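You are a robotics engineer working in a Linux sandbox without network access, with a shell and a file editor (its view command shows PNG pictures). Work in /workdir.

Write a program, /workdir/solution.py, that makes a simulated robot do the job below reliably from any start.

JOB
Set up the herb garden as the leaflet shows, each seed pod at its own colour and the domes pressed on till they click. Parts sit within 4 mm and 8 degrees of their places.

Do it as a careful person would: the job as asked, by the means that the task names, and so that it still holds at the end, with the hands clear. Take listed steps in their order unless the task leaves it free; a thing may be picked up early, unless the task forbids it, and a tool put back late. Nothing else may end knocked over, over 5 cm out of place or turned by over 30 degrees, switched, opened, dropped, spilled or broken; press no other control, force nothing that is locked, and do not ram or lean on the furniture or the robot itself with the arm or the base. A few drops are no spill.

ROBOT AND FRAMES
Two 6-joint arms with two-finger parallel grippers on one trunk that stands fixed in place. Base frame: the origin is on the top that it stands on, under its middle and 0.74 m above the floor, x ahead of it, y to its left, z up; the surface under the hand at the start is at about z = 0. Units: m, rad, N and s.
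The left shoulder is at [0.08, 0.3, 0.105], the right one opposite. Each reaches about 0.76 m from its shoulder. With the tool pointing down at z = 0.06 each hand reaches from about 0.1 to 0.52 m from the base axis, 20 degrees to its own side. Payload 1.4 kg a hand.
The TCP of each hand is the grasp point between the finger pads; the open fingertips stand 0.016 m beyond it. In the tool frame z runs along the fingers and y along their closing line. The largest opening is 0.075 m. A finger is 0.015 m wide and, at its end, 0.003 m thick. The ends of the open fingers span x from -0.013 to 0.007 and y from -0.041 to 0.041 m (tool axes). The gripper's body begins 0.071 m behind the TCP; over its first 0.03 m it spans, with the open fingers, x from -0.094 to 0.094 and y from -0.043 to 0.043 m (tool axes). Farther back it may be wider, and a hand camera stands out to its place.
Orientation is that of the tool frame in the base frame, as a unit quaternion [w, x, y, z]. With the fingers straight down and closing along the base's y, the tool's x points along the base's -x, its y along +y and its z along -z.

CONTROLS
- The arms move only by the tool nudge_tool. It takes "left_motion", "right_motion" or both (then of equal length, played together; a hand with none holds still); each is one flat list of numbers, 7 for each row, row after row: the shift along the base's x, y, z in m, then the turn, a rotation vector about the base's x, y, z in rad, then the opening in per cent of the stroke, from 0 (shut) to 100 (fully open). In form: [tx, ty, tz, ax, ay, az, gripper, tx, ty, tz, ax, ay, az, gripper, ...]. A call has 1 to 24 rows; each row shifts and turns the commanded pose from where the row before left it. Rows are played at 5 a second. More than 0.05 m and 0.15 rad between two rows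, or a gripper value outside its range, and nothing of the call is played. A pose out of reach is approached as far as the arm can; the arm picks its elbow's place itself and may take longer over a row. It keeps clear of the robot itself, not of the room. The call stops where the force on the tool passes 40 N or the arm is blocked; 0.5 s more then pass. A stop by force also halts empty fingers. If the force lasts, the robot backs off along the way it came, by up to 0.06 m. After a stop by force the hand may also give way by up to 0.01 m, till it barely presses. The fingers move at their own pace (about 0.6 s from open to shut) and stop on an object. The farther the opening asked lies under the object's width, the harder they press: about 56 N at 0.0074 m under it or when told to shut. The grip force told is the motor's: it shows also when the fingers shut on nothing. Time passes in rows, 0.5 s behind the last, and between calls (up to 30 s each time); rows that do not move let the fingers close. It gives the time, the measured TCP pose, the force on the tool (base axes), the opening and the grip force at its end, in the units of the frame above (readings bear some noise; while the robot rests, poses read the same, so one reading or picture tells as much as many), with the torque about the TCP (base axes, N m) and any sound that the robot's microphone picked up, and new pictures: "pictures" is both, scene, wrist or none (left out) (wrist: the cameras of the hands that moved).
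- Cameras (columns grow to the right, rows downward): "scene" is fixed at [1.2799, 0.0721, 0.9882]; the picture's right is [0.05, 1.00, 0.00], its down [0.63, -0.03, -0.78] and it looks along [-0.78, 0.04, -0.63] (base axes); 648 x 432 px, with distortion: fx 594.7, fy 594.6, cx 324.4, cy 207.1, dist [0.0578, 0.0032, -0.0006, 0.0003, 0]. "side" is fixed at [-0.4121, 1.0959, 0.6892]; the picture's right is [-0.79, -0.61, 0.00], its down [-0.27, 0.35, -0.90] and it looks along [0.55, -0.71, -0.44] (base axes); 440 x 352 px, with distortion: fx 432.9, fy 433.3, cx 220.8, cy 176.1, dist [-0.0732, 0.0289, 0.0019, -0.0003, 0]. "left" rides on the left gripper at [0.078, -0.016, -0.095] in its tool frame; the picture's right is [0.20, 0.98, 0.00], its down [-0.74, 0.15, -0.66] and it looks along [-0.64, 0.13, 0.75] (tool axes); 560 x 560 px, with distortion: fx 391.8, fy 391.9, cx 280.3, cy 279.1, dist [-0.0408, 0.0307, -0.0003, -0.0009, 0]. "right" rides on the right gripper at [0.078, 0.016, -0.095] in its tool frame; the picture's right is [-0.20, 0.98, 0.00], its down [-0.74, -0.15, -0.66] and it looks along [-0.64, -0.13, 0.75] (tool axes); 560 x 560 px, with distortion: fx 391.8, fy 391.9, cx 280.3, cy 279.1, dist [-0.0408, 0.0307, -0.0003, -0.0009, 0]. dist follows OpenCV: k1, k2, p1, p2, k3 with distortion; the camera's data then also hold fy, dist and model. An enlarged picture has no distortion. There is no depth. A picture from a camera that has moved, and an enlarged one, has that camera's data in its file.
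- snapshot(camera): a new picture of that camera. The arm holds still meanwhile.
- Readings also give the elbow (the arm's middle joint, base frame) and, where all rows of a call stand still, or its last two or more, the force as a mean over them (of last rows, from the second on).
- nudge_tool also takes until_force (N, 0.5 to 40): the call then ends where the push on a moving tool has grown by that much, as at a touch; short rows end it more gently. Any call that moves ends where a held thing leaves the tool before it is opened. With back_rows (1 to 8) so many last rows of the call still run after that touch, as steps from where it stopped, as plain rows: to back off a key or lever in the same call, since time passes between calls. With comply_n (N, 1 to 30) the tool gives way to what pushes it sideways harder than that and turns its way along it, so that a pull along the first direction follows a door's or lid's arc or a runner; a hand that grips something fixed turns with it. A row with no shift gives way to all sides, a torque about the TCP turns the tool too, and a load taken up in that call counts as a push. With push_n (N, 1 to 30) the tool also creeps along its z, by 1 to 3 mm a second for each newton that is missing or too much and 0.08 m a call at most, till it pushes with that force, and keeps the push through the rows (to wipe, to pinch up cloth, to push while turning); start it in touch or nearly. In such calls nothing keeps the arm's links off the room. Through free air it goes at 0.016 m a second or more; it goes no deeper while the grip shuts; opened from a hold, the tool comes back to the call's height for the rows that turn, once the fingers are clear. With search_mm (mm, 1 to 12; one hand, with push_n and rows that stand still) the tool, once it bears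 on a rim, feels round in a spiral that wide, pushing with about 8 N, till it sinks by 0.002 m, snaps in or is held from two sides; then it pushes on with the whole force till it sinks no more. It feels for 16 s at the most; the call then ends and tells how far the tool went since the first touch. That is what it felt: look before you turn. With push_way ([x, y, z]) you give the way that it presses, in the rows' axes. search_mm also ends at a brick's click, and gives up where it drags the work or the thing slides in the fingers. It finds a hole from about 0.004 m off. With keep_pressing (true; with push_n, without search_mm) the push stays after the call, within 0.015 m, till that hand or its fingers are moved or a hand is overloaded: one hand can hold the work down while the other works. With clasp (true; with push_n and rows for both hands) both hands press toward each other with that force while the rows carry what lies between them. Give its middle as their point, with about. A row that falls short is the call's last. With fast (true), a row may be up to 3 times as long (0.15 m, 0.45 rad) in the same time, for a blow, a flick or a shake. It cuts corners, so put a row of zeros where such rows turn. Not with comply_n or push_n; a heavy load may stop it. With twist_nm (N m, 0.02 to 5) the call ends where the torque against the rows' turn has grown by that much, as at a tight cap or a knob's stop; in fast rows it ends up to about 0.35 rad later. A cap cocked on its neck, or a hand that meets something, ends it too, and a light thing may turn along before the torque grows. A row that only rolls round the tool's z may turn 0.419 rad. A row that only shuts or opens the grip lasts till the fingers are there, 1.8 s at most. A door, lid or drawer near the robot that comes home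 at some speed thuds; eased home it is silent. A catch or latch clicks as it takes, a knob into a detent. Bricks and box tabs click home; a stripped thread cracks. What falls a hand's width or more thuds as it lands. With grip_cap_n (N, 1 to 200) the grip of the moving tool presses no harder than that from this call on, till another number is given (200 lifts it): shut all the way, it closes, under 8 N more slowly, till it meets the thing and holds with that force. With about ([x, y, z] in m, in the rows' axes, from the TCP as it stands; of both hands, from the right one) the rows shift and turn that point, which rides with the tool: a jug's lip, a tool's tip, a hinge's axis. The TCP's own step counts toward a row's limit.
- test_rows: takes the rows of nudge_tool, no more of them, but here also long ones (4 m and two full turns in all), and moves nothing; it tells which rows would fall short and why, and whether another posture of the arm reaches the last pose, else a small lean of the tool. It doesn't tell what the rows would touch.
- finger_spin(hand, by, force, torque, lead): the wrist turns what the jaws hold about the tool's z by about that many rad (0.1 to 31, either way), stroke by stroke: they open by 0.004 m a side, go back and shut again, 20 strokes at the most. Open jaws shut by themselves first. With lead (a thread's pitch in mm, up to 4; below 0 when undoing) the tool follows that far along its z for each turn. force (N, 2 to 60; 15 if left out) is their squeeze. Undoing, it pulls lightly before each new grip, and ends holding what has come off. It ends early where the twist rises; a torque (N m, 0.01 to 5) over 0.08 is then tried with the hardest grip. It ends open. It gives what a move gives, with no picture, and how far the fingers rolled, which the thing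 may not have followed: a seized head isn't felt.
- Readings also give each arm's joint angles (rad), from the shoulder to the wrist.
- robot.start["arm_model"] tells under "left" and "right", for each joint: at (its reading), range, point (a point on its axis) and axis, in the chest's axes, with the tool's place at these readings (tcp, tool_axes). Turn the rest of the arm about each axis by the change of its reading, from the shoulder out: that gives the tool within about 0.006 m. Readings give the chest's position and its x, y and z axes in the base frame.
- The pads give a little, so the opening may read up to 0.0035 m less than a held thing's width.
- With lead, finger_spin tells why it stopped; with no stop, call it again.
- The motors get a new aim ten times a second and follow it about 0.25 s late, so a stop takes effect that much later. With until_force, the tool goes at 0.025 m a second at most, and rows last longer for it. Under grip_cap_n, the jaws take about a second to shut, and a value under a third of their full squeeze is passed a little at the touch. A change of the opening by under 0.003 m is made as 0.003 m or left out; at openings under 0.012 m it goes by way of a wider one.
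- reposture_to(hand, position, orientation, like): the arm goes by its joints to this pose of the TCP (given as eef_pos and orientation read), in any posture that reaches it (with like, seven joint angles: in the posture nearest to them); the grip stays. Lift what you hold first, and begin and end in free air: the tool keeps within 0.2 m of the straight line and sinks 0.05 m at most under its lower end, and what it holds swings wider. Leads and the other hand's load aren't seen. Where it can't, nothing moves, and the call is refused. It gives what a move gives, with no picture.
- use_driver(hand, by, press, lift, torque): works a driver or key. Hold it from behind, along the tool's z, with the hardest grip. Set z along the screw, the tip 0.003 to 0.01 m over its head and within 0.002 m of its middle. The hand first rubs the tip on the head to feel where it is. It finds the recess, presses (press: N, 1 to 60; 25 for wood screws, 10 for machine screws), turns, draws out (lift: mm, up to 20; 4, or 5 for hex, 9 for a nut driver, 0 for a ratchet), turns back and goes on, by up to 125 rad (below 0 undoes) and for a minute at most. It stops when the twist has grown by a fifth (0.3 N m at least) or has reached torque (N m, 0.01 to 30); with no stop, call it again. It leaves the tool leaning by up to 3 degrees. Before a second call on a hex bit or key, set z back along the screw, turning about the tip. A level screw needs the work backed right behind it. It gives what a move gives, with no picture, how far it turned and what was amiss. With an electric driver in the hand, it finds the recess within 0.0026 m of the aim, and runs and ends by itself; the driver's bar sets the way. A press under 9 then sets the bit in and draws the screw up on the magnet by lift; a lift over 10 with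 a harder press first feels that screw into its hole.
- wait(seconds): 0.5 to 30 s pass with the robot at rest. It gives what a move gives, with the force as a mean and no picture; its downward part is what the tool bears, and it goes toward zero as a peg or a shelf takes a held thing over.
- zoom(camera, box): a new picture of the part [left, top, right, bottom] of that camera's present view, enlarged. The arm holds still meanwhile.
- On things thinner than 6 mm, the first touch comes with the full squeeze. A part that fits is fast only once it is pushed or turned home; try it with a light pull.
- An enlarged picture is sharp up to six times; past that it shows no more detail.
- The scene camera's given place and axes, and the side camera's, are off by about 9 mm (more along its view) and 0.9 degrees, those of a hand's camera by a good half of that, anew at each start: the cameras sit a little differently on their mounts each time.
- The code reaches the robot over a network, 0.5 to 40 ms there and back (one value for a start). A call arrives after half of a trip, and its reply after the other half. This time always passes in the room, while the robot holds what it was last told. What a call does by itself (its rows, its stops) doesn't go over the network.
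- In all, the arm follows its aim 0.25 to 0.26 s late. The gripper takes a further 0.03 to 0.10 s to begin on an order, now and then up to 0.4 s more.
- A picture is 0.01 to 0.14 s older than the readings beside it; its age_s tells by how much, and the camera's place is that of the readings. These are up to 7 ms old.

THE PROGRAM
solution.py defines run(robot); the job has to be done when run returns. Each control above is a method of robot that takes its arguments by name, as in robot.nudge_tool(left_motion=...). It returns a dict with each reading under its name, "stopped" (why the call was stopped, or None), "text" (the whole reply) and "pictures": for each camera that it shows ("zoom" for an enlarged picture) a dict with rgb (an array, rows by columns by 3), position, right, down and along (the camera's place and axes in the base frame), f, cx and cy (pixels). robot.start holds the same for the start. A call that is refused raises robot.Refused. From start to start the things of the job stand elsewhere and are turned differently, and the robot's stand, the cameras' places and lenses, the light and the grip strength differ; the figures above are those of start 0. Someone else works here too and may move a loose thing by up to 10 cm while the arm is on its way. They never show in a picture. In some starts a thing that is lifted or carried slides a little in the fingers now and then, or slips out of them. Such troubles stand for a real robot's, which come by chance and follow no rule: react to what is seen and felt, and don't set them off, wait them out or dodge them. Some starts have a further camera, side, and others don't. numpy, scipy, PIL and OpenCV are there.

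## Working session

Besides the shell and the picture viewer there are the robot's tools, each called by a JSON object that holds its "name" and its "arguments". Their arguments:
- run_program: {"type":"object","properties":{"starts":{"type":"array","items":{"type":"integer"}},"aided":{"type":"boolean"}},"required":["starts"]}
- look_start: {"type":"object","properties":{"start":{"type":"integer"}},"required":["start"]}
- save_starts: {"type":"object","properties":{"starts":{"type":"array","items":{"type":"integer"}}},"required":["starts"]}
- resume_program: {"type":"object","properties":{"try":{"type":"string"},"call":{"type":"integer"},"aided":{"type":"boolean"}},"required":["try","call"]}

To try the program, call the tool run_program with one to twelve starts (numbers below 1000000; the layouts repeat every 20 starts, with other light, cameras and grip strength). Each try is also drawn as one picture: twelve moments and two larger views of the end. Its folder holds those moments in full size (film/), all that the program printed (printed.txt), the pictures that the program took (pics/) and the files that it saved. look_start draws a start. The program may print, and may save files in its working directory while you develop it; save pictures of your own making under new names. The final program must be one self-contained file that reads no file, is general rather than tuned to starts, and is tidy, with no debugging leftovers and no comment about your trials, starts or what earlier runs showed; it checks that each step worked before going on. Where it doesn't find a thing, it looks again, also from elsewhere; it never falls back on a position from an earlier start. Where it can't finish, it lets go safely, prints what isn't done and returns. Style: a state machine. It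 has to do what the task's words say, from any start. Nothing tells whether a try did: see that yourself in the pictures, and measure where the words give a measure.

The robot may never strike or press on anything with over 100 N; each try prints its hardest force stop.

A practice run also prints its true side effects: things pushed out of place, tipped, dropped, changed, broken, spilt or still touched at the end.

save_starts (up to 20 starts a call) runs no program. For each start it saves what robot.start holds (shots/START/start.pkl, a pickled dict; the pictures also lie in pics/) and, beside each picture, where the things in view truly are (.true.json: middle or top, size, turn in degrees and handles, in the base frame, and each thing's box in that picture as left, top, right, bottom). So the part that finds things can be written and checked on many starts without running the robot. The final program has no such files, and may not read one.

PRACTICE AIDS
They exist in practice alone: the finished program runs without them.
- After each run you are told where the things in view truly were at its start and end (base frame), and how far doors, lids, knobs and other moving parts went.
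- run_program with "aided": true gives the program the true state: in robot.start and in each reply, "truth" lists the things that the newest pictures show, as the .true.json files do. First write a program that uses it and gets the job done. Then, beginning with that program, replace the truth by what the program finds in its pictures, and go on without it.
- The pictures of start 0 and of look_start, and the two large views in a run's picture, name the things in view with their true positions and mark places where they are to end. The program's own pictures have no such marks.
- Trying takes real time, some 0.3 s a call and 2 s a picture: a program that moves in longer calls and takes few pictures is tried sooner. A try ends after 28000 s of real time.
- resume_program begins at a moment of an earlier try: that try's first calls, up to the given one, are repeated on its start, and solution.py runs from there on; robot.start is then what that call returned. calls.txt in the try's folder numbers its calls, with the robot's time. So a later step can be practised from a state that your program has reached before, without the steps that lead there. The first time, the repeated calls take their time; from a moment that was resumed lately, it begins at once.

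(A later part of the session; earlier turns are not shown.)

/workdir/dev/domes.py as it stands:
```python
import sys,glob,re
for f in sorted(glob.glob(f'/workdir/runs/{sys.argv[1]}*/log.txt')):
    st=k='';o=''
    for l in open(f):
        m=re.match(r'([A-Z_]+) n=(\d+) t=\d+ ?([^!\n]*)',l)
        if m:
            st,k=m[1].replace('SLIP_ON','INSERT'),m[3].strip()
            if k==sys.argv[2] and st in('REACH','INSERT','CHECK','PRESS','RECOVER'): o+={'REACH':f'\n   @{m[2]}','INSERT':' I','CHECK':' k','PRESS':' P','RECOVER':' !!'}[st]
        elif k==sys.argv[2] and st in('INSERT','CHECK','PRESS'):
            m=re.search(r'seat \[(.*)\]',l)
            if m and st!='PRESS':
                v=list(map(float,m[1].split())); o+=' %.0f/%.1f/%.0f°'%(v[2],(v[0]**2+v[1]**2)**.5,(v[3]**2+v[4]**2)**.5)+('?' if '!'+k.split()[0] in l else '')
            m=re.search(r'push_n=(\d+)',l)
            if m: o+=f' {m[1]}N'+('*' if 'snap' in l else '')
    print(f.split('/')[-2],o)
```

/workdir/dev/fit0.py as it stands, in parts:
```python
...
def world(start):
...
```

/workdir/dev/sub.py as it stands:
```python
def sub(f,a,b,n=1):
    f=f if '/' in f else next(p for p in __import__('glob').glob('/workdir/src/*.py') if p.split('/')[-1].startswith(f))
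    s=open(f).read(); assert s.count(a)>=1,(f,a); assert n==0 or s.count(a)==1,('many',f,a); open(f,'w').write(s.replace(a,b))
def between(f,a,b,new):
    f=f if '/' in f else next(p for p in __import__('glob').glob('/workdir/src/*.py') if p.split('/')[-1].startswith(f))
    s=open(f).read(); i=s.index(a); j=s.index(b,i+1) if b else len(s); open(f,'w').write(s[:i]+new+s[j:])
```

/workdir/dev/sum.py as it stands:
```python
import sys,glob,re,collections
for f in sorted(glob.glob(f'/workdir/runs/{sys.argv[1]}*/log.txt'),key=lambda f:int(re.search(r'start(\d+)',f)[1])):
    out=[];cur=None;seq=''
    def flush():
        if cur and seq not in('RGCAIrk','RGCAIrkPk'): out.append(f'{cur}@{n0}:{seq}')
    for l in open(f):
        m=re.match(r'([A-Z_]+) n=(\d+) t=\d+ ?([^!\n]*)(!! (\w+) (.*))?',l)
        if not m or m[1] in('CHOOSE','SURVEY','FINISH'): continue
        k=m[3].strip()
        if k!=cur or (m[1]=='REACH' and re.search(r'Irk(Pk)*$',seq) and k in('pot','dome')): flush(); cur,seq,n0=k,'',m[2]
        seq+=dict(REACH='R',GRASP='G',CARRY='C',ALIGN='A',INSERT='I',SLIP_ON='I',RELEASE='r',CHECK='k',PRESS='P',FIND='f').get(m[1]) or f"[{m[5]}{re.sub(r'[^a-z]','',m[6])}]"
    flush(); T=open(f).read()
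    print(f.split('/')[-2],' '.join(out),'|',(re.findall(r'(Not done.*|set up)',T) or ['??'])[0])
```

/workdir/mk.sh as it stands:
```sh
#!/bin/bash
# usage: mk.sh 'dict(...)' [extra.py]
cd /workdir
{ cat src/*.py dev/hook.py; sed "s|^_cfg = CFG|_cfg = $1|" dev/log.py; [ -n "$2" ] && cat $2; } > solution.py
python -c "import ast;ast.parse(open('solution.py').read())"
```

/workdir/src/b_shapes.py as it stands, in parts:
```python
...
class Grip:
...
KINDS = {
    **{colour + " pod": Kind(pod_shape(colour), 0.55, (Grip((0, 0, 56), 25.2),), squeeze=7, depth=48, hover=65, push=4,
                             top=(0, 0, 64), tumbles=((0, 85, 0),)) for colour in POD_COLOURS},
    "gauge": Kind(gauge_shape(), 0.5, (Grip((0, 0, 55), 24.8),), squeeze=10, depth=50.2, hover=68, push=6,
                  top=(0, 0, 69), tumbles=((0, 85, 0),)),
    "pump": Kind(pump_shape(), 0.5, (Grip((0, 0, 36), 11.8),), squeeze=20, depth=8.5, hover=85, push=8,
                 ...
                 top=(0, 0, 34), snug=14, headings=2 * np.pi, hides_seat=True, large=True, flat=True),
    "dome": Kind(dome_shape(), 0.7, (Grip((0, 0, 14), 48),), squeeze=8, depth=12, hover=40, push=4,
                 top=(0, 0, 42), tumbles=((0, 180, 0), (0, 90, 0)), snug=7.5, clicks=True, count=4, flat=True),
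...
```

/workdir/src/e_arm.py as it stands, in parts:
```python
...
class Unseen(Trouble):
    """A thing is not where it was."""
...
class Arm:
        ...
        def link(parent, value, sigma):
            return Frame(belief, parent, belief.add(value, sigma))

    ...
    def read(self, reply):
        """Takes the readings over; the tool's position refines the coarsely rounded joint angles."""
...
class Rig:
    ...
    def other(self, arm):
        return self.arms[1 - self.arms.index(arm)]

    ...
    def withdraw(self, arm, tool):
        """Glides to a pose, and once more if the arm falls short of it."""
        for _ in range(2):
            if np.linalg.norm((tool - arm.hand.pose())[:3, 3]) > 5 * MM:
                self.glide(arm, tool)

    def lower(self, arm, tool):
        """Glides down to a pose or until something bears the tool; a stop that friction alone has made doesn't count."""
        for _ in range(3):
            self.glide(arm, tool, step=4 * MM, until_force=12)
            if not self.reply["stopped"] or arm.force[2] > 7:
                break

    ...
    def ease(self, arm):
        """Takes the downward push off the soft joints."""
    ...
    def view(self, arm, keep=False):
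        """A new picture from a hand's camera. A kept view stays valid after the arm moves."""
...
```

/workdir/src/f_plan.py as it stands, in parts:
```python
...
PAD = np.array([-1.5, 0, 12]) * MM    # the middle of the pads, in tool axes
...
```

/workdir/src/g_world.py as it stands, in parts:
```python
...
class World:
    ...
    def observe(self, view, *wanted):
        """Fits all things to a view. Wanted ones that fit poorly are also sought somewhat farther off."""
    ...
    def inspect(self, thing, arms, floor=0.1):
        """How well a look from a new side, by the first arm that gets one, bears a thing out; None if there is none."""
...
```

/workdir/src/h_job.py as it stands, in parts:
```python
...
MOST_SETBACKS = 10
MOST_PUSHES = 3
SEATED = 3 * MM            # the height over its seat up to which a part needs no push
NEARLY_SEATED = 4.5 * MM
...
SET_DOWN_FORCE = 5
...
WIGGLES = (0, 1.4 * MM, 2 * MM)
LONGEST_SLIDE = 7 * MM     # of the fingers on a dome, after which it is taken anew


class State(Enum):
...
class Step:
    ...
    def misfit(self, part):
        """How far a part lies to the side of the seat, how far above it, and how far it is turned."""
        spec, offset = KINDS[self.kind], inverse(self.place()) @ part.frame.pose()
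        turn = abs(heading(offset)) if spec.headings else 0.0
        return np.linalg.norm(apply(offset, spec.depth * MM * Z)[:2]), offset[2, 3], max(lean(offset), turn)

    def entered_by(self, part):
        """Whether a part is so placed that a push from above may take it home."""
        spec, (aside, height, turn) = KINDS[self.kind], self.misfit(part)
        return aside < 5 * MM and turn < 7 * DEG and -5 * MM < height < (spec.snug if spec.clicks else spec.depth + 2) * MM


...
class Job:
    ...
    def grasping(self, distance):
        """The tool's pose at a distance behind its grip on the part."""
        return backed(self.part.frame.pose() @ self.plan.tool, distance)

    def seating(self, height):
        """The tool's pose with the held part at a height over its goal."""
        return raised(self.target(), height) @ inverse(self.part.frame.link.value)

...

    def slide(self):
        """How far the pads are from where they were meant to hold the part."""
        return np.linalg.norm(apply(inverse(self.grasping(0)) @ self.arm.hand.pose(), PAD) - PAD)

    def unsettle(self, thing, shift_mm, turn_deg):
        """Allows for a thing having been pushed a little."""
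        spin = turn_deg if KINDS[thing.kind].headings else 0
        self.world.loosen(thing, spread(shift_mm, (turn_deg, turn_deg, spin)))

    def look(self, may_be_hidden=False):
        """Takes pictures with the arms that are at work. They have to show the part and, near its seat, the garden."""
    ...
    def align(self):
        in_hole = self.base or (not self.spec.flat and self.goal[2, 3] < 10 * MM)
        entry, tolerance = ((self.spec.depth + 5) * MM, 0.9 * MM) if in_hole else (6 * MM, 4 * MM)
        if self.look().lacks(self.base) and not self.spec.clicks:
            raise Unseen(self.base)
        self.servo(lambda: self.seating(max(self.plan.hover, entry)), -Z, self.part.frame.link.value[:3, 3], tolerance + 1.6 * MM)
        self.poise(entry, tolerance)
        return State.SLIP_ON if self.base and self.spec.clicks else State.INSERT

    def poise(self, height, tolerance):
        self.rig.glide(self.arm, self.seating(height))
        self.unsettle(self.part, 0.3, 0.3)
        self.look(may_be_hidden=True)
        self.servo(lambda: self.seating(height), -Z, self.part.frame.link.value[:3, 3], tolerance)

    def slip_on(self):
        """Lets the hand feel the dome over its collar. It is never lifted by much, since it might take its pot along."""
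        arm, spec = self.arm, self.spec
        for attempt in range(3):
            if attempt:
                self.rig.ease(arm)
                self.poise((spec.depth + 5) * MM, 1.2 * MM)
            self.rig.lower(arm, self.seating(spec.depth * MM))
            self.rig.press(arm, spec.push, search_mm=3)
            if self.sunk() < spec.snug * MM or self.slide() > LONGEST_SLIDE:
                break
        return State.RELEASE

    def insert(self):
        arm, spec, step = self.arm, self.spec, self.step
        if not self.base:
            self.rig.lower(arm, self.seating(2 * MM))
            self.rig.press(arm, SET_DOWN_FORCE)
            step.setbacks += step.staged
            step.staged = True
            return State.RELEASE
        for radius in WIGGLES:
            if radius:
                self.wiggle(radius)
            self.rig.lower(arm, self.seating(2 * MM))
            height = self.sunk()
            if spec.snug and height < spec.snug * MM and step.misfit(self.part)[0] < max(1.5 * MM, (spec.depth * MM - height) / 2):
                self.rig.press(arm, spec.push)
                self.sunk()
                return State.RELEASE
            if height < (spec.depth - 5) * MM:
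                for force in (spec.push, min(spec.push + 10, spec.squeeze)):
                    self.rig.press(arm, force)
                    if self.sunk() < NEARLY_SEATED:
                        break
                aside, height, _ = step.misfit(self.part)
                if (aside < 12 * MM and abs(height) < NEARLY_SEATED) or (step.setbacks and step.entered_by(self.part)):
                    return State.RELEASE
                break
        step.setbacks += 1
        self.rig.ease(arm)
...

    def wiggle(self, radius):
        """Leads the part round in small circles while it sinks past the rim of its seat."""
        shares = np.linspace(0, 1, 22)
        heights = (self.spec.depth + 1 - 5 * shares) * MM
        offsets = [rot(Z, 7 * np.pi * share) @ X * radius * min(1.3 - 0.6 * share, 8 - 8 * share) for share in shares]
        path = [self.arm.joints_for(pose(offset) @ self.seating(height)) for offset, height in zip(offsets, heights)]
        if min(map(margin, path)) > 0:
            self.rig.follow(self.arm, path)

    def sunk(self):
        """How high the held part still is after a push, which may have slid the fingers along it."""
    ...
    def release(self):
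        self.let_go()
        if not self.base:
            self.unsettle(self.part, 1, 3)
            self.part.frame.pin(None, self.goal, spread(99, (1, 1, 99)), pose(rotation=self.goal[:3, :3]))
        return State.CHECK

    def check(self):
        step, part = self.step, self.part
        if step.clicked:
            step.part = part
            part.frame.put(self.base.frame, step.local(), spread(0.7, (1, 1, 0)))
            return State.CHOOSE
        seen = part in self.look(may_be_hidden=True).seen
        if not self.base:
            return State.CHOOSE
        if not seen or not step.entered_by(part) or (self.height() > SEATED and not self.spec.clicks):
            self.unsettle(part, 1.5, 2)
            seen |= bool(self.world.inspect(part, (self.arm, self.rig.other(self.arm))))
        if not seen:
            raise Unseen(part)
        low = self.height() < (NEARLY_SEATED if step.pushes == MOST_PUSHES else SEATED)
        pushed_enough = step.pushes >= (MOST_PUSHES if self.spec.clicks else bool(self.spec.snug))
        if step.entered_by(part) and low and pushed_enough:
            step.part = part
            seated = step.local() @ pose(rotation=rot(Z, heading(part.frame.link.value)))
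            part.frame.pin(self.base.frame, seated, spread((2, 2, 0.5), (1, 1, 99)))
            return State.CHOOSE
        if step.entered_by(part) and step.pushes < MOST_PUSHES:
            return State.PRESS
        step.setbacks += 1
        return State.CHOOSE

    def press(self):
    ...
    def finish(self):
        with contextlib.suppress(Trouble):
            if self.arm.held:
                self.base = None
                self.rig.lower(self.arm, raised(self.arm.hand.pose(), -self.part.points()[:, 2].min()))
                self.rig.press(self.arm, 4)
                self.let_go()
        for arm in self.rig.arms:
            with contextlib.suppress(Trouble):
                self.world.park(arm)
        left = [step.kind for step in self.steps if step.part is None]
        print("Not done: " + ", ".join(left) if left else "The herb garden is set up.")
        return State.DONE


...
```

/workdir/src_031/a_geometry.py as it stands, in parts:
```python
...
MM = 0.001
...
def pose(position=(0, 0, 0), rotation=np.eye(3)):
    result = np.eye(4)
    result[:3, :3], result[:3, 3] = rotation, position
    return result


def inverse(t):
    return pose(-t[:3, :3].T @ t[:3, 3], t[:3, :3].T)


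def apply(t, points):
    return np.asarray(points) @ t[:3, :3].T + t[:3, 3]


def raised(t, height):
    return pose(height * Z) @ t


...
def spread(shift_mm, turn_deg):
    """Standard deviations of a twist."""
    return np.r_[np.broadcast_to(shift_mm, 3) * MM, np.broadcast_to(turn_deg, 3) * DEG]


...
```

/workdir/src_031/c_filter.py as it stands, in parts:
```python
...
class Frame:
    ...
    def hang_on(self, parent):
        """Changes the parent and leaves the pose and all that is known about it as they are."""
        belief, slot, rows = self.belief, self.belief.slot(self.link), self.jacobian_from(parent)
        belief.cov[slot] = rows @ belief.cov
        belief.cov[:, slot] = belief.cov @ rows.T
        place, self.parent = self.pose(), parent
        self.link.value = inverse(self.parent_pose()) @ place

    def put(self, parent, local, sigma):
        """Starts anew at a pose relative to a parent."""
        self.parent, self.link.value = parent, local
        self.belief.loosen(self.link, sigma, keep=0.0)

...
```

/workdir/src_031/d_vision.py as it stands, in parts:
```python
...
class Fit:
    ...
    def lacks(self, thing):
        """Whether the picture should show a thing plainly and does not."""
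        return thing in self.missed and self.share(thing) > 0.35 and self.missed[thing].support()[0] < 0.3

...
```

View /workdir/pics/a.png

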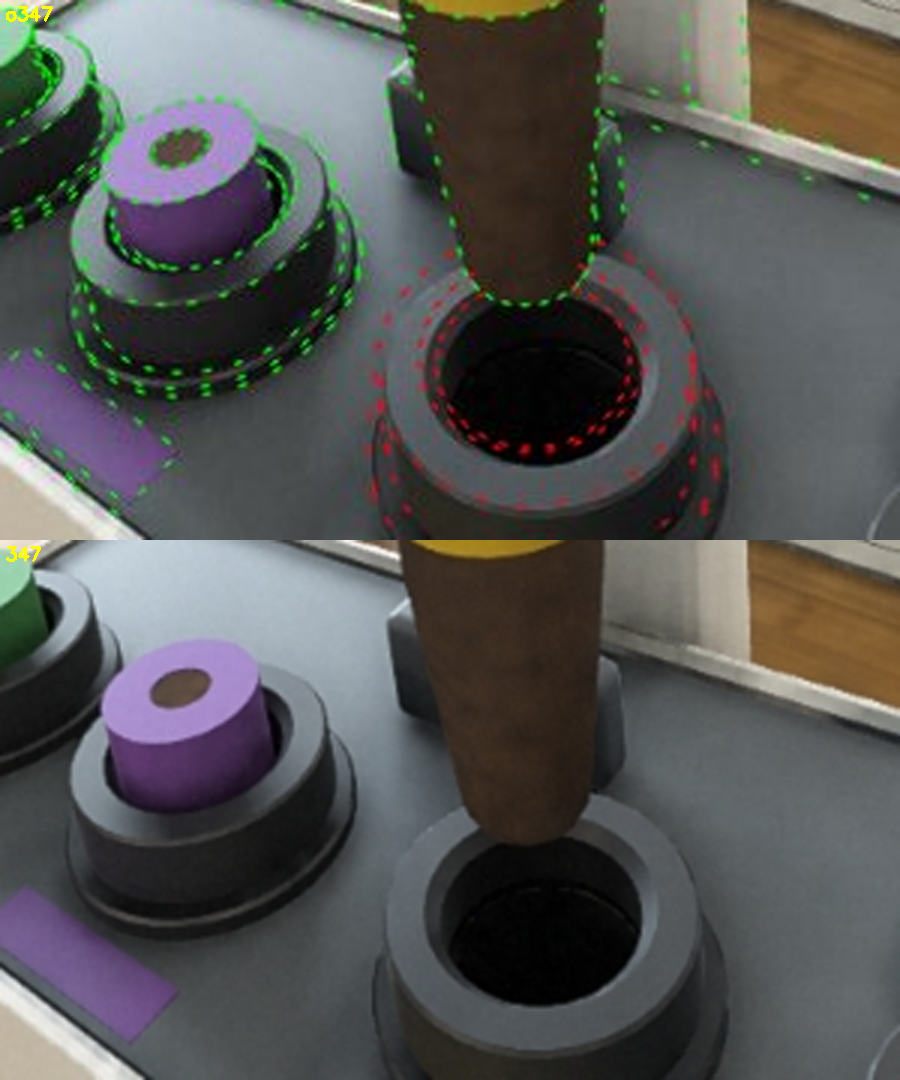

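```bash
cd /workdir && rm -rf src_034 && cp -r src src_034 && cat dev/sub.py && cat > dev/ed.py <<'EOF'
exec(open('/workdir/dev/sub.py').read())
between('h','    def slip_on(self):','    def wiggle(self, radius):','''    def slip_on(self):
        """Lowers a dome over its collar; where it keeps catching on the rim, the hand feels it in.

        It is never lifted by much, since it might take its pot along."""
        arm, spec = self.arm, self.spec
        for _ in range(2):
            self.rig.lower(arm, self.seating(3 * MM))
            if self.sunk() < spec.snug * MM:
                self.push(spec.push)
                return State.RELEASE
            self.rig.ease(arm)
            self.poise((spec.depth + 5) * MM, 0.9 * MM)
        self.rig.lower(arm, self.seating(spec.depth * MM))
        self.rig.press(arm, spec.push, search_mm=3)
        return State.RELEASE

    def insert(self):
        arm, spec, step = self.arm, self.spec, self.step
        if not self.base:
            self.rig.lower(arm, self.seating(2 * MM))
            self.rig.press(arm, SET_DOWN_FORCE)
            step.setbacks += step.staged
            step.staged = True
            return State.RELEASE
        for radius in WIGGLES:
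            if radius:
                self.wiggle(radius)
            self.rig.lower(arm, self.seating(2 * MM))
            if self.sunk() < (spec.depth - 5) * MM:
                if self.push_home():
                    return State.RELEASE
                break
        step.setbacks += 1
        self.rig.ease(arm)
        self.rig.withdraw(arm, raised(arm.hand.pose(), (spec.depth + 10) * MM - self.height()))
        self.unsettle(self.part, 1, 1.5)
        return State.CARRY

    def push_home(self):
        """Pushes a held part that has entered its seat. Returns whether it may then be let go."""
        spec, step = self.spec, self.step
        for force in (spec.push,) if spec.snug else (spec.push, min(spec.push + 10, spec.squeeze)):
            self.push(force)
            if self.sunk() < NEARLY_SEATED:
                break
        aside, height, _ = step.misfit(self.part)
        if spec.snug:
            return height < spec.snug * MM and aside < max(1.5 * MM, (spec.depth * MM - height) / 2)
        return (aside < 12 * MM and abs(height) < NEARLY_SEATED) or (step.setbacks and step.entered_by(self.part))

    def push(self, force):
        """Presses the held part down and eases off. Its seat guides it while the soft arm gives way to the side."""
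        arm, frame, level = self.arm, self.part.frame, self.pads()[2]
        frame.hang_on(self.base.frame)
        try:
            self.rig.press(arm, force)
            frame.link.value = raised(frame.link.value, -np.clip(level - self.pads()[2], 0, max(self.height(), 0)))
            self.rig.ease(arm)
        finally:
            frame.hang_on(arm.hand)

''')
sub('h','''    def slide(self):''','''    def pads(self):
        return apply(self.arm.hand.pose(), PAD)

    def slide(self):''')
sub('h','''        return np.linalg.norm(apply(inverse(self.grasping(0)) @ self.arm.hand.pose(), PAD) - PAD)''','''        return np.linalg.norm(self.pads() - apply(self.grasping(0), PAD))''')
sub('h','''LONGEST_SLIDE = 7 * MM     # of the fingers on a dome, after which it is taken anew
''','')
sub('h','''        if self.look().lacks(self.base) and not self.spec.clicks:
            raise Unseen(self.base)
''','''        if self.look().lacks(self.base) and not self.spec.clicks:
            if self.world.observe(self.rig.view(self.arm), self.base).lacks(self.base):
                raise Unseen(self.base)
''')
sub('h','''pose(rotation=self.goal[:3, :3]))
        return State.CHECK''','''pose(rotation=self.goal[:3, :3]))
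        elif self.spec.clicks:
            self.part.frame.put(self.base.frame, raised(self.goal, 3 * MM), spread((1.2, 1.2, 4), (5, 5, 0)))
        return State.CHECK''')
between('h','        seen = part in self.look(may_be_hidden=True).seen','            step.part = part\n            seated','''        support = self.look(may_be_hidden=True).support(part)
        if not self.base:
            return State.CHOOSE
        doubtful = support < 0.8 * self.spec.convincing or not step.entered_by(part)
        if doubtful or (self.height() > SEATED and not self.spec.clicks):
            self.unsettle(part, 1.5, 2)
            support = self.world.inspect(part, (self.arm, self.rig.other(self.arm))) or support
        if not support:
            raise Unseen(part)
        low = self.height() < (NEARLY_SEATED if step.pushes == MOST_PUSHES else SEATED)
        if self.spec.clicks:
            pushed_enough = step.pushes == MOST_PUSHES and step.setbacks > MOST_SETBACKS / 2
        else:
            pushed_enough = step.pushes or not self.spec.snug
        if step.entered_by(part) and low and pushed_enough:
''')
sub('h','''        left = [step.kind for step in self.steps if step.part is None]
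''','''        left = [step.kind for step in self.steps if step.part is None or (KINDS[step.kind].clicks and not step.clicked)]
''')
sub('b','(Grip((0, 0, 14), 48),), squeeze=8','(Grip((0, 0, 11), 48),), squeeze=8')
EOF
python dev/ed.py && ./mk.sh "dict(draw=1,save=('CHOOSE',))" && sed -n '/def check/,/def press/p' src/h_job.py
```

```text
def sub(f,a,b,n=1):
    f=f if '/' in f else next(p for p in __import__('glob').glob('/workdir/src/*.py') if p.split('/')[-1].startswith(f))
    s=open(f).read(); assert s.count(a)>=1,(f,a); assert n==0 or s.count(a)==1,('many',f,a); open(f,'w').write(s.replace(a,b))
def between(f,a,b,new):
    f=f if '/' in f else next(p for p in __import__('glob').glob('/workdir/src/*.py') if p.split('/')[-1].startswith(f))
    s=open(f).read(); i=s.index(a); j=s.index(b,i+1) if b else len(s); open(f,'w').write(s[:i]+new+s[j:])
    def check(self):
        step, part = self.step, self.part
        if step.clicked:
            step.part = part
            part.frame.put(self.base.frame, step.local(), spread(0.7, (1, 1, 0)))
            return State.CHOOSE
        support = self.look(may_be_hidden=True).support(part)
        if not self.base:
            return State.CHOOSE
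        doubtful = support < 0.8 * self.spec.convincing or not step.entered_by(part)
        if doubtful or (self.height() > SEATED and not self.spec.clicks):
            self.unsettle(part, 1.5, 2)
            support = self.world.inspect(part, (self.arm, self.rig.other(self.arm))) or support
        if not support:
            raise Unseen(part)
        low = self.height() < (NEARLY_SEATED if step.pushes == MOST_PUSHES else SEATED)
        if self.spec.clicks:
            pushed_enough = step.pushes == MOST_PUSHES and step.setbacks > MOST_SETBACKS / 2
        else:
            pushed_enough = step.pushes or not self.spec.snug
        if step.entered_by(part) and low and pushed_enough:
            step.part = part
            seated = step.local() @ pose(rotation=rot(Z, heading(part.frame.link.value)))
            part.frame.pin(self.base.frame, seated, spread((2, 2, 0.5), (1, 1, 99)))
            return State.CHOOSE
        if step.entered_by(part) and step.pushes < MOST_PUSHES:
            return State.PRESS
        step.setbacks += 1
        return State.CHOOSE

    def press(self):
```

```bash
cd /workdir && sed -i 's|step.pushes == MOST_PUSHES and step.setbacks > MOST_SETBACKS / 2|step.pushes == MOST_PUSHES and step.setbacks > 2|' src/h_job.py && ./mk.sh "dict(draw=1,save=('CHOOSE',))" && df -h . | tail -1 && du -sh runs
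```

```text
/dev/vda        252G  9.7G   72G  12% /
8.0G	runs
```

{"name": "run_program", "arguments": {"starts": [140,143,147,149,150,155]}}

```text
start 140: the program ran to its end; ended at 1170 s after 733 calls; force stops 0; side effects: none; picture: runs/035_start140/film.png
truly, at the start (base frame, m): herb garden tank middle [0.32, 0.151, 0.053], turned -92.0 degrees; water pump middle [0.463, -0.06, 0.043], turned -90.0 degrees; growing deck middle [0.314, 0.4, 0.03], turned -1.0 degrees; water gauge middle [0.463, -0.15, 0.039], turned -90.0 degrees; net pot middle [0.385, -0.042, 0.033], turned -90.0 degrees; basil seed pod middle [0.309, -0.166, 0.036], turned -90.0 degrees; net pot middle [0.385, -0.104, 0.033], turned -90.0 degrees; thyme seed pod middle [0.309, -0.042, 0.036], turned -90.0 degrees; net pot middle [0.385, -0.166, 0.033], turned -90.0 degrees; dill seed pod middle [0.309, -0.228, 0.036], turned -90.0 degrees; net pot middle [0.385, -0.228, 0.033], turned -90.0 degrees; chive seed pod middle [0.309, -0.104, 0.036], turned -90.0 degrees; lamp post middle [0.463, -0.228, 0.077], turned -90.0 degrees; grow lamp middle [0.316, 0.534, 0.033], turned 179.0 degrees; pod dome middle [0.235, -0.042, 0.037], turned -90.0 degrees; pod dome middle [0.235, -0.104, 0.037], turned -90.0 degrees
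truly, at the end (base frame, m): herb garden tank middle [0.32, 0.151, 0.053], turned -92.0 degrees; water pump middle [0.336, 0.215, 0.036], turned -92.0 degrees; growing deck middle [0.307, 0.151, 0.08], turned -92.0 degrees; water gauge middle [0.336, 0.065, 0.057], turned -75.0 degrees; net pot middle [0.294, 0.248, 0.059], turned -92.0 degrees; basil seed pod middle [0.293, 0.249, 0.066], turned -39.0 degrees; net pot middle [0.291, 0.184, 0.059], turned -53.0 degrees; thyme seed pod middle [0.29, 0.184, 0.066], turned -77.0 degrees; net pot middle [0.29, 0.119, 0.059], turned -75.0 degrees; dill seed pod middle [0.289, 0.119, 0.066], turned -48.0 degrees; net pot middle [0.288, 0.055, 0.059], turned -30.0 degrees; chive seed pod middle [0.288, 0.055, 0.066], turned -75.0 degrees; lamp post middle [0.377, 0.15, 0.138], turned -92.0 degrees; grow lamp middle [0.326, 0.152, 0.197], turned -92.0 degrees; pod dome middle [0.294, 0.248, 0.097], turned -44.0 degrees; pod dome middle [0.291, 0.184, 0.097], turned -61.0 degrees
The herb garden is set up.

start 143: the program ran to its end; ended at 396 s after 181 calls; force stops 0; side effects: none; picture: runs/035_start143/film.png
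truly, at the start (base frame, m): herb garden tank middle [0.33, 0.153, 0.053], turned -92.0 degrees; water pump middle [0.463, -0.06, 0.043], turned -90.0 degrees; growing deck middle [0.317, 0.369, 0.03], turned 1.0 degrees; water gauge middle [0.463, -0.15, 0.039], turned -90.0 degrees; net pot middle [0.385, -0.042, 0.033], turned -90.0 degrees; basil seed pod middle [0.309, -0.166, 0.036], turned -90.0 degrees; net pot middle [0.385, -0.104, 0.033], turned -90.0 degrees; thyme seed pod middle [0.309, -0.042, 0.036], turned -90.0 degrees; net pot middle [0.385, -0.166, 0.033], turned -90.0 degrees; dill seed pod middle [0.309, -0.228, 0.036], turned -90.0 degrees; net pot middle [0.385, -0.228, 0.033], turned -90.0 degrees; chive seed pod middle [0.309, -0.104, 0.036], turned -90.0 degrees; lamp post middle [0.463, -0.228, 0.077], turned -90.0 degrees; grow lamp middle [0.316, 0.503, 0.033], turned -179.0 degrees; pod dome middle [0.235, -0.042, 0.037], turned -90.0 degrees; pod dome middle [0.235, -0.104, 0.037], turned -90.0 degrees
truly, at the end (base frame, m): herb garden tank middle [0.33, 0.153, 0.053], turned -92.0 degrees; water pump middle [0.346, 0.216, 0.036], turned -92.0 degrees; growing deck middle [0.316, 0.153, 0.08], turned -92.0 degrees; water gauge middle [0.478, -0.15, 0.026], turned -143.0 degrees; net pot middle [0.413, -0.061, 0.033], turned -95.0 degrees; basil seed pod middle [0.327, -0.178, 0.036], turned -96.0 degrees; net pot middle [0.408, -0.123, 0.033], turned -95.0 degrees; thyme seed pod middle [0.338, -0.055, 0.036], turned -95.0 degrees; net pot middle [0.402, -0.185, 0.033], turned -96.0 degrees; dill seed pod middle [0.32, -0.239, 0.036], turned -96.0 degrees; net pot middle [0.396, -0.247, 0.033], turned -96.0 degrees; chive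 seed pod middle [0.332, -0.116, 0.036], turned -95.0 degrees; lamp post middle [0.505, -0.197, 0.023], turned -8.0 degrees; grow lamp middle [0.316, 0.503, 0.033], turned -179.0 degrees; pod dome middle [0.264, -0.048, 0.037], turned -95.0 degrees; pod dome middle [0.258, -0.11, 0.037], turned -95.0 degrees
Not done: gauge, pot, pot, pot, pot, pod, pod, pod, pod, dome, dome, dome, dome, post, lamp

start 147: the program ran to its end; ended at 1942 s after 1163 calls; force stops 0; side effects: none; picture: runs/035_start147/film.png
truly, at the start (base frame, m): herb garden tank middle [0.349, 0.16, 0.053], turned -90.0 degrees; water pump middle [0.463, -0.06, 0.043], turned -90.0 degrees; growing deck middle [0.325, 0.407, 0.03], turned 2.0 degrees; water gauge middle [0.463, -0.15, 0.039], turned -90.0 degrees; net pot middle [0.385, -0.042, 0.033], turned -90.0 degrees; basil seed pod middle [0.309, -0.166, 0.036], turned -90.0 degrees; net pot middle [0.385, -0.104, 0.033], turned -90.0 degrees; thyme seed pod middle [0.309, -0.042, 0.036], turned -90.0 degrees; net pot middle [0.385, -0.166, 0.033], turned -90.0 degrees; dill seed pod middle [0.309, -0.228, 0.036], turned -90.0 degrees; net pot middle [0.385, -0.228, 0.033], turned -90.0 degrees; chive seed pod middle [0.309, -0.104, 0.036], turned -90.0 degrees; lamp post middle [0.463, -0.228, 0.077], turned -90.0 degrees; grow lamp middle [0.32, 0.541, 0.033], turned -178.0 degrees; pod dome middle [0.235, -0.042, 0.037], turned -90.0 degrees; pod dome middle [0.235, -0.104, 0.037], turned -90.0 degrees
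truly, at the end (base frame, m): herb garden tank middle [0.349, 0.159, 0.053], turned -90.0 degrees; water pump middle [0.363, 0.223, 0.036], turned -90.0 degrees; growing deck middle [0.336, 0.159, 0.08], turned -90.0 degrees; water gauge middle [0.367, 0.074, 0.057], turned -84.0 degrees; net pot middle [0.319, 0.254, 0.059], turned -89.0 degrees; basil seed pod middle [0.318, 0.254, 0.066], turned -45.0 degrees; net pot middle [0.319, 0.191, 0.059], turned -76.0 degrees; thyme seed pod middle [0.318, 0.191, 0.066], turned -50.0 degrees; net pot middle [0.319, 0.126, 0.059], turned -76.0 degrees; dill seed pod middle [0.318, 0.126, 0.066], turned -76.0 degrees; net pot middle [0.163, 0.074, 0.019], turned 52.0 degrees; chive seed pod middle [0.17, 0.074, 0.019], turned -52.0 degrees; lamp post middle [0.463, -0.228, 0.077], turned -90.0 degrees; grow lamp middle [0.32, 0.542, 0.033], turned -178.0 degrees; pod dome middle [0.319, 0.254, 0.097], turned -32.0 degrees; pod dome middle [0.319, 0.191, 0.097], turned -64.0 degrees
Not done: dome, post, lamp

start 149: the program ran to its end; ended at 1202 s after 729 calls; force stops 0; side effects: none; picture: runs/035_start149/film.png
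truly, at the start (base frame, m): herb garden tank middle [0.319, 0.155, 0.053], turned -86.0 degrees; water pump middle [0.463, -0.06, 0.043], turned -90.0 degrees; growing deck middle [0.327, 0.39, 0.03], turned 2.0 degrees; water gauge middle [0.463, -0.15, 0.039], turned -90.0 degrees; net pot middle [0.385, -0.042, 0.033], turned -90.0 degrees; basil seed pod middle [0.309, -0.166, 0.036], turned -90.0 degrees; net pot middle [0.385, -0.104, 0.033], turned -90.0 degrees; thyme seed pod middle [0.309, -0.042, 0.036], turned -90.0 degrees; net pot middle [0.385, -0.166, 0.033], turned -90.0 degrees; dill seed pod middle [0.309, -0.228, 0.036], turned -90.0 degrees; net pot middle [0.385, -0.228, 0.033], turned -90.0 degrees; chive seed pod middle [0.309, -0.104, 0.036], turned -90.0 degrees; lamp post middle [0.463, -0.228, 0.077], turned -90.0 degrees; grow lamp middle [0.324, 0.525, 0.033], turned -178.0 degrees; pod dome middle [0.235, -0.042, 0.037], turned -90.0 degrees; pod dome middle [0.235, -0.104, 0.037], turned -90.0 degrees
truly, at the end (base frame, m): herb garden tank middle [0.319, 0.155, 0.053], turned -86.0 degrees; water pump middle [0.328, 0.22, 0.036], turned -85.0 degrees; growing deck middle [0.306, 0.154, 0.08], turned -86.0 degrees; water gauge middle [0.344, 0.071, 0.057], turned -41.0 degrees; net pot middle [0.283, 0.248, 0.059], turned -83.0 degrees; basil seed pod middle [0.283, 0.247, 0.066], turned -44.0 degrees; net pot middle [0.287, 0.183, 0.059], turned -69.0 degrees; thyme seed pod middle [0.286, 0.183, 0.066], turned -69.0 degrees; net pot middle [0.292, 0.12, 0.059], turned -69.0 degrees; dill seed pod middle [0.293, 0.12, 0.066], turned -40.0 degrees; net pot middle [0.297, 0.056, 0.059], turned -41.0 degrees; chive seed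 pod middle [0.297, 0.056, 0.066], turned -77.0 degrees; lamp post middle [0.375, 0.159, 0.138], turned 94.0 degrees; grow lamp middle [0.325, 0.156, 0.197], turned -86.0 degrees; pod dome middle [0.283, 0.248, 0.097], turned -26.0 degrees; pod dome middle [0.287, 0.183, 0.097], turned -71.0 degrees
The herb garden is set up.

start 150: the program ran to its end; ended at 1340 s after 817 calls; force stops 0; side effects: none; picture: runs/035_start150/film.png
truly, at the start (base frame, m): herb garden tank middle [0.353, 0.152, 0.053], turned -87.0 degrees; water pump middle [0.463, -0.06, 0.043], turned -90.0 degrees; growing deck middle [0.321, 0.406, 0.03], turned -4.0 degrees; water gauge middle [0.463, -0.15, 0.039], turned -90.0 degrees; net pot middle [0.385, -0.042, 0.033], turned -90.0 degrees; basil seed pod middle [0.309, -0.166, 0.036], turned -90.0 degrees; net pot middle [0.385, -0.104, 0.033], turned -90.0 degrees; thyme seed pod middle [0.309, -0.042, 0.036], turned -90.0 degrees; net pot middle [0.385, -0.166, 0.033], turned -90.0 degrees; dill seed pod middle [0.309, -0.228, 0.036], turned -90.0 degrees; net pot middle [0.385, -0.228, 0.033], turned -90.0 degrees; chive seed pod middle [0.309, -0.104, 0.036], turned -90.0 degrees; lamp post middle [0.463, -0.228, 0.077], turned -90.0 degrees; grow lamp middle [0.329, 0.54, 0.033], turned 176.0 degrees; pod dome middle [0.235, -0.042, 0.037], turned -90.0 degrees; pod dome middle [0.235, -0.104, 0.037], turned -90.0 degrees
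truly, at the end (base frame, m): herb garden tank middle [0.353, 0.152, 0.053], turned -87.0 degrees; water pump middle [0.364, 0.216, 0.036], turned -87.0 degrees; growing deck middle [0.34, 0.151, 0.08], turned -87.0 degrees; water gauge middle [0.375, 0.067, 0.057], turned -87.0 degrees; net pot middle [0.32, 0.246, 0.059], turned -84.0 degrees; basil seed pod middle [0.321, 0.245, 0.066], turned -37.0 degrees; net pot middle [0.322, 0.181, 0.059], turned -72.0 degrees; thyme seed pod middle [0.321, 0.181, 0.066], turned -63.0 degrees; net pot middle [0.326, 0.117, 0.059], turned -74.0 degrees; dill seed pod middle [0.325, 0.117, 0.066], turned -44.0 degrees; net pot middle [0.328, 0.053, 0.059], turned -45.0 degrees; chive seed pod middle [0.328, 0.053, 0.066], turned -75.0 degrees; lamp post middle [0.41, 0.155, 0.138], turned -87.0 degrees; grow lamp middle [0.359, 0.152, 0.197], turned -87.0 degrees; pod dome middle [0.32, 0.246, 0.097], turned -42.0 degrees; pod dome middle [0.322, 0.181, 0.097], turned -57.0 degrees
The herb garden is set up.

start 155: the program ran to its end; ended at 1245 s after 751 calls; force stops 0; side effects: none; picture: runs/035_start155/film.png
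truly, at the start (base frame, m): herb garden tank middle [0.312, 0.158, 0.053], turned -89.0 degrees; water pump middle [0.463, -0.06, 0.043], turned -90.0 degrees; growing deck middle [0.324, 0.385, 0.03], turned 0.0 degrees; water gauge middle [0.463, -0.15, 0.039], turned -90.0 degrees; net pot middle [0.385, -0.042, 0.033], turned -90.0 degrees; basil seed pod middle [0.309, -0.166, 0.036], turned -90.0 degrees; net pot middle [0.385, -0.104, 0.033], turned -90.0 degrees; thyme seed pod middle [0.309, -0.042, 0.036], turned -90.0 degrees; net pot middle [0.385, -0.166, 0.033], turned -90.0 degrees; dill seed pod middle [0.309, -0.228, 0.036], turned -90.0 degrees; net pot middle [0.385, -0.228, 0.033], turned -90.0 degrees; chive seed pod middle [0.309, -0.104, 0.036], turned -90.0 degrees; lamp post middle [0.463, -0.228, 0.077], turned -90.0 degrees; grow lamp middle [0.324, 0.519, 0.033], turned -180.0 degrees; pod dome middle [0.235, -0.042, 0.037], turned -90.0 degrees; pod dome middle [0.235, -0.104, 0.037], turned -90.0 degrees
truly, at the end (base frame, m): herb garden tank middle [0.312, 0.158, 0.053], turned -89.0 degrees; water pump middle [0.324, 0.223, 0.036], turned -89.0 degrees; growing deck middle [0.299, 0.157, 0.08], turned -89.0 degrees; water gauge middle [0.331, 0.073, 0.057], turned -120.0 degrees; net pot middle [0.28, 0.253, 0.059], turned -88.0 degrees; basil seed pod middle [0.28, 0.252, 0.066], turned -51.0 degrees; net pot middle [0.283, 0.19, 0.059], turned -73.0 degrees; thyme seed pod middle [0.282, 0.189, 0.066], turned -69.0 degrees; net pot middle [0.283, 0.124, 0.059], turned -78.0 degrees; dill seed pod middle [0.282, 0.125, 0.066], turned -45.0 degrees; net pot middle [0.283, 0.06, 0.059], turned -29.0 degrees; chive seed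 pod middle [0.282, 0.06, 0.066], turned -78.0 degrees; lamp post middle [0.368, 0.159, 0.138], turned -89.0 degrees; grow lamp middle [0.318, 0.158, 0.197], turned -89.0 degrees; pod dome middle [0.28, 0.253, 0.097], turned -40.0 degrees; pod dome middle [0.283, 0.19, 0.097], turned -73.0 degrees
The herb garden is set up.
```

```bash
cd /workdir && python dev/sum.py 035 && python dev/domes.py 035 dome && python dev/domes.py 035 post && python dev/domes.py 035 lamp
```

```text
035_start140 pot@170:RG[Blocked]fRGCAIrk post@582:RGCAIrkRGCAIrk lamp@648:RGCAIrkRGCAIrkPk | set up
035_start143 gauge@98:R[Unseengauge]ffff | Not done: gauge, pot, pot, pot, pot, pod, pod, pod, pod, dome, dome, dome, dome, post, lamp
035_start147 dome@776:RGCA[Unseendome]CA[Unseendome]rkR[Blocked]fRGCAIrkPk dome@877:RGCAIrkPkPk dome@1094:RGCAIrkPkPk | Not done: dome, post, lamp
035_start149 post@593:RGCAIrkRGCAIrk lamp@648:RGCAIrkRGCAIrkPk | set up
035_start150 post@668:RGCAIrkRGCAIrk lamp@731:RGCAIrkRGCAIrkPk | set up
035_start155 deck@70:RRGCAIrk purple pod@294:RG[Slipped]fRGCAIrk post@608:RGCAIrkRGCAIrk lamp@664:RGCAIrkRGCAIrkPk | set up
035_start140 
   @394 I 8/0.4/1° 12/1.1/1° 15/0.6/2° 18/0.2/0° 5/0.7/0° 4N k 2/0.3/1° P 10N 16N 21N* k
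   @446 I 5/0.1/0° 4N k 2/0.6/1° P 10N 16N* k
   @488 I 2/0.3/1° 4N k 2/0.5/1° P 10N 16N* k
   @531 I 4/0.1/0° 4N k 2/0.6/1° P 10N 16N* k
035_start143 
035_start147 
   @381 I 10/0.7/1° 16/1.1/0° 17/1.9/0° 17/0.4/0° 8/0.9/3° 14/1.3/2° 18/1.4/0° 17/1.0/0° 4N k 2/0.8/1° P 10N 16N* k
   @441 I 10/2.0/1° 15/2.9/1° 17/0.9/0° 18/1.1/0° 16/0.1/0° 8/0.4/1° 14/1.8/0° 16/0.6/1° 4N k 2/1.3/1° P 10N 16N 21N* k
   @509 I 10/1.0/0° 17/0.6/0° 10/1.2/0° 10/0.6/2° 18/1.4/0° 18/0.7/0° 4N k 7/0.8/13° 7/1.5/13°
   @555 I 9/1.3/1° 10/0.2/1° 15/0.8/0° 9/0.9/1° 13/3.1/1° 19/0.5/0° 4N k 1/1.3/5° P 10N 16N 21N 26N k 0/2.1/13° 4/2.8/16°
   @647 I 9/1.4/2° 15/1.1/0° 16/1.3/0° 16/0.4/0° 11/4.2/1° 15/4.9/1° 17/2.0/0° 19/0.8/2° 18/0.9/1° 4N k -2/0.5/2° 0/0.5/1° P 10N 16N* k
   @726 I 10/1.1/1° 22/2.7/0° 16/0.6/0° 9/1.7/1° 15/2.7/0° 16/0.1/0° 4N k 6/1.2/8° 7/1.7/14°
   @776 !! !! k 1/16.4/0°
   @815 !!
   @833 I 4/0.9/0° 4N k -2/0.5/1° P 10N 16N k -3/7.6/2° -3/7.2/1°
   @877 I 1/0.9/0° 4N k -2/1.1/1° P 10N 16N k -3/4.5/3° -2/3.8/1° P 10N 16N 21N 26N k -3/8.4/2° -4/7.2/0°
   @944 I 4/0.4/1° 4N k -2/0.9/1° P 10N 16N k -2/10.1/1° -3/9.3/1°
   @991 I 2/1.7/0° 4N k -2/5.3/1° P 10N 16N 21N k -3/8.0/1° -4/7.4/1°
   @1041 I 4/0.6/0° 4N k -3/1.4/1° P 10N 16N k -2/7.4/2° -3/6.8/1°
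   @1094 I 4/1.0/0° 4N k -2/0.6/1° P 10N 16N 21N k -4/5.6/2° -4/4.8/1° P 10N 16N 21N 26N k -4/6.6/1° -4/6.2/1°
035_start149 
   @381 I 4/0.3/1° 4N k 3/0.5/0° P 10N 16N* k
   @416 I 5/0.3/0° 4N k 2/0.4/2° P 10N* k
   @454 I 1/0.3/1° 4N k 2/0.5/1° P 10N 16N* k
   @496 I 10/0.5/1° 20/0.8/0° 16/1.0/1° 10/0.4/1° 18/2.3/1° 16/0.3/0° 4N k 5/0.8/12° 7/0.3/14°
   @548 I 5/0.6/0° 4N k 2/0.7/1° P 10N 16N* k
035_start150 
   @385 I 9/0.1/1° 17/0.4/1° 9/0.2/1° 12/1.5/1° 18/1.2/0° 15/1.6/0° 17/0.4/0° 4N k 0/0.5/1° P 10N 16N 21N 26N k 6/1.1/14° 6/1.1/15°
   @457 I 8/2.4/5° 14/0.2/1° 9/2.8/1° 11/0.4/1° 15/3.4/0° 16/0.5/0° 4N k 5/1.9/3° P 10N 16N 21N* k
   @522 I 1/0.9/1° 4N k 2/0.9/2° P 10N 16N 21N* k
   @562 I 3/0.4/0° 4N k 2/0.5/1° P 10N 16N* k
   @611 I 12/1.5/0° 13/1.3/0° 18/0.5/0° 4/0.9/0° 4N k 2/1.2/0° P 10N 16N* k
035_start155 
   @407 I 9/0.1/0° 14/1.7/2° 16/0.7/1° 9/0.1/1° 10/0.6/1° 17/0.7/0° 4N k 2/1.3/0° P 10N 16N 21N* k
   @466 I 5/0.5/1° 4N k 2/0.8/1° P 10N 16N 21N* k
   @512 I 3/0.4/0° 4N k 2/0.7/1° P 10N 16N* k
   @562 I 4/1.4/0° 4N k 2/1.4/1° P 10N* k
035_start140 
   @582 I 5N k -0/1.9/0°
   @610 I 9/2.1/1° 10N 0/2.0/1° k -1/0.9/1°
035_start143 
035_start147 
035_start149 
   @593 I 5N k 1/0.7/1°
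   @618 I 2/1.2/0° 10N 0/1.2/0° k -0/0.4/0°
035_start150 
   @668 I 5N k -1/2.8/0°
   @701 I 14/3.4/2° 10N 0/3.4/2° k -1/1.9/0°
035_start155 
   @608 I 5N k -1/1.5/1°
   @635 I 2/0.7/0° 10N 0/0.7/0° k -1/1.3/1°
035_start140 
   @648 I 5N k 0/1.8/0°
   @676 I 3/0.5/0° 2/0.5/0° 6N 1/0.6/2° 1/0.3/2° k 2/0.7/3° 1/0.7/2° P 10N k 1/0.5/2°
035_start143 
035_start147 
035_start149 
   @648 I 5N k 0/1.6/0°
   @671 I 3/1.3/0° 3/1.0/0° 6N 0/0.4/2° 0/0.6/2° k 1/1.4/2° 1/1.0/2° P 10N k 0/0.8/2°
035_start150 
   @731 I 5N k 1/0.9/0°
   @754 I 3/0.0/0° 3/0.2/0° 6N 1/0.9/2° 1/1.3/2° k 2/1.2/3° 1/1.4/2° P 10N k 2/1.2/2°
035_start155 
   @664 I 5N k 0/0.9/0°
   @691 I 4/1.2/0° 3/0.6/0° 6N 2/0.4/2° 2/0.6/2° k 2/0.7/3° 1/0.8/2° P 10N k 1/0.6/2°
```

```bash
cd /workdir && cut -c1-230 runs/035_start143/log.txt | awk '/^SURVEY/,0' | sed -n '1,6p'; echo ...; cut -c1-230 runs/035_start143/log.txt | awk '/^REACH.*gauge/,0' | head -70
```

```text
SURVEY n=0 t=0 tank
green pod [ 309 -170 4 -5] | purple pod [311 -46 4 0] | yellow pod [ 308 -233 4 0] | pink pod [ 310 -108 4 0] | gauge [ 465 -157 3 0] | pump [467 -67 15 -1] | pot [ 385 -234 3 0] | pot [ 387 -109 3 0] | pot [ 386 -172 3 0] | pot [
CHOOSE n=36 t=62
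CHOOSE n=36 t=62
plan left cost 3.6 tilt 35 az -16>-18 (0, 0, 36) from [467. -67. 15.]
REACH n=36 t=62 pump
...
REACH n=98 t=181 gauge
@103 gauge:82/8 hand [ 1.1 33.3 42.8 -5.7 0.2 -1.1]
settle [22.6 4.2 2.1 0.6]
@108 gauge:71/8 hand [-3.4 15.5 41.2 15.4 1.6 -7.2]
settle [1.]
@110 gauge:83/8 hand [ 1.1 -3.1 39.6 0.3 0.8 0.1]
@112 gauge:84/8 hand [-2.4 -0.2 24.8 7.6 1.5 -2.1]
settle [14.2 7.8 18.3 3.2]
@117 !gauge:13/8c16 hand [ 0.2 1.9 -3.6 -0.2 -0.2 0.5]
RECOVER n=117 t=218 gauge !! Unseen ['gauge']
FIND n=120 t=223 gauge
@124 tank:58/2 deck:86/1 !green:4/8c5 !purple:15/8c0 !yellow:4/3 !pink:12/8c1 !pot:9/6 !pot:5/7 !pot:8/7 !pot:10/5c18 !dome:2/4
adopt green pod hint [ 318. -176. 3. 1. 1. -5.]
adopt purple pod hint [324. -51. 4. 1. 1. -0.]
adopt pink pod hint [ 317. -112. 5. 1. 0. -0.]
adopt pot hint [ 384. -238. 3. 5. -3. -0.]
adopt pot hint [ 391. -114. 1. 1. 2. -0.]
adopt pot hint [ 387. -176. 2. 2. 0. -0.]
adopt pot scan [398. -53. 2. -0. -0. -0.]
@127 pot:57/7
@129 green:79/8 pink:97/3 pot:60/7 pot:66/7 pot:65/7 pot:66/4 !yellow:5/8
adopt yellow pod hint [ 305. -232. 4. 1. 0. -0.]
@133 purple:85/8 pink:87/5 pot:66/2 pot:65/7 pot:64/7 pot:67/7
@135 green:81/8 purple:87/8 yellow:82/2 pink:88/8 pot:58/7 pot:63/7 pot:61/7 pot:73/7 tank:74/4 deck:68/5
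@138 green:86/6 purple:82/8 pink:86/8 pot:69/7 pot:68/7 pot:63/7 tank:73/4 deck:69/4
@141 green:88/8 yellow:82/8 pot:66/7 pot:71/5 pot:67/7
@145 green:82/8 purple:82/8 yellow:70/7 pink:82/8 pot:59/7 pot:66/7 pot:58/3 pot:72/7 !dome:13/10 !dome:6/4 !dome:9/10 !dome:4/10
adopt dome hint [ 241. -103. 18. 0. 0. -0.]
adopt dome hint [ 236. -165. 16. -1. 0. -0.]
adopt dome hint [ 231. -227. 15. 1. -1. -0.]
@149 green:87/5 purple:86/8 yellow:79/8 pink:86/8 pot:63/3 pot:66/7 pot:65/5 pot:76/7 dome:94/10 dome:90/10 dome:86/10 !dome:7/7
adopt dome hint [245. -43. 18. -0. -0. -0.]
@151 green:86/8 purple:85/8 yellow:78/8 pink:90/7 pot:59/7 pot:73/2 pot:67/4 pot:67/7 tank:71/4 deck:75/4 dome:94/10 dome:94/10 dome:86/10 dome:81/10
@155 green:84/8 purple:79/8 pink:84/8 pot:65/7 pot:74/7 pot:59/7 tank:65/6 deck:76/7 lamp:48/3 dome:91/10 dome:91/10 dome:89/7
@158 pot:70/3 tank:80/6 deck:74/6
@162 tank:77/6 deck:74/7 lamp:41/5 !post:14/8
@166 tank:83/3 deck:66/3 lamp:95/2
@170 tank:60/1 lamp:82/7
adopt post hint [242. 492. 13. -2. -6. 0.]
CHOOSE n=170 t=354
FIND n=170 t=354 gauge
@173 purple:82/8 pink:93/6 pot:67/7 pot:69/7 pot:69/7 pot:67/7
adopt gauge scan [ 466. -177. 18. -65. 63. 74.]
@175 gauge:64/6 hand [-96.4 -12.7 227.1 -23.7 65.7 -27.7]
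CHOOSE n=175 t=368
FIND n=175 t=368 gauge
@178 green:82/8 purple:77/8 pink:80/6 gauge:68/5 pot:55/4 pot:57/4 pot:64/7 pot:58/6 tank:60/2 deck:79/2 dome:91/10 dome:89/10 dome:90/10 dome:87/10
CHOOSE n=178 t=382
FIND n=178 t=382 gauge
@180 green:84/8 purple:77/8 pink:85/5 gauge:65/4 pot:58/4 pot:63/3 pot:62/7 pot:58/6 tank:63/2 deck:80/2 dome:91/10 dome:88/10 dome:92/10 dome:85/10
CHOOSE n=180 t=391
FINISH n=180 t=391 gauge
Not done: gauge, pot, pot, pot, pot, pod, pod, pod, pod, dome, dome, dome, dome, post, lamp
labels [[0, 0, 0, 0], [0, 32, 0, 1], [1, 0, 40, 0], [0, 1, 0, 60]]
real 745
```

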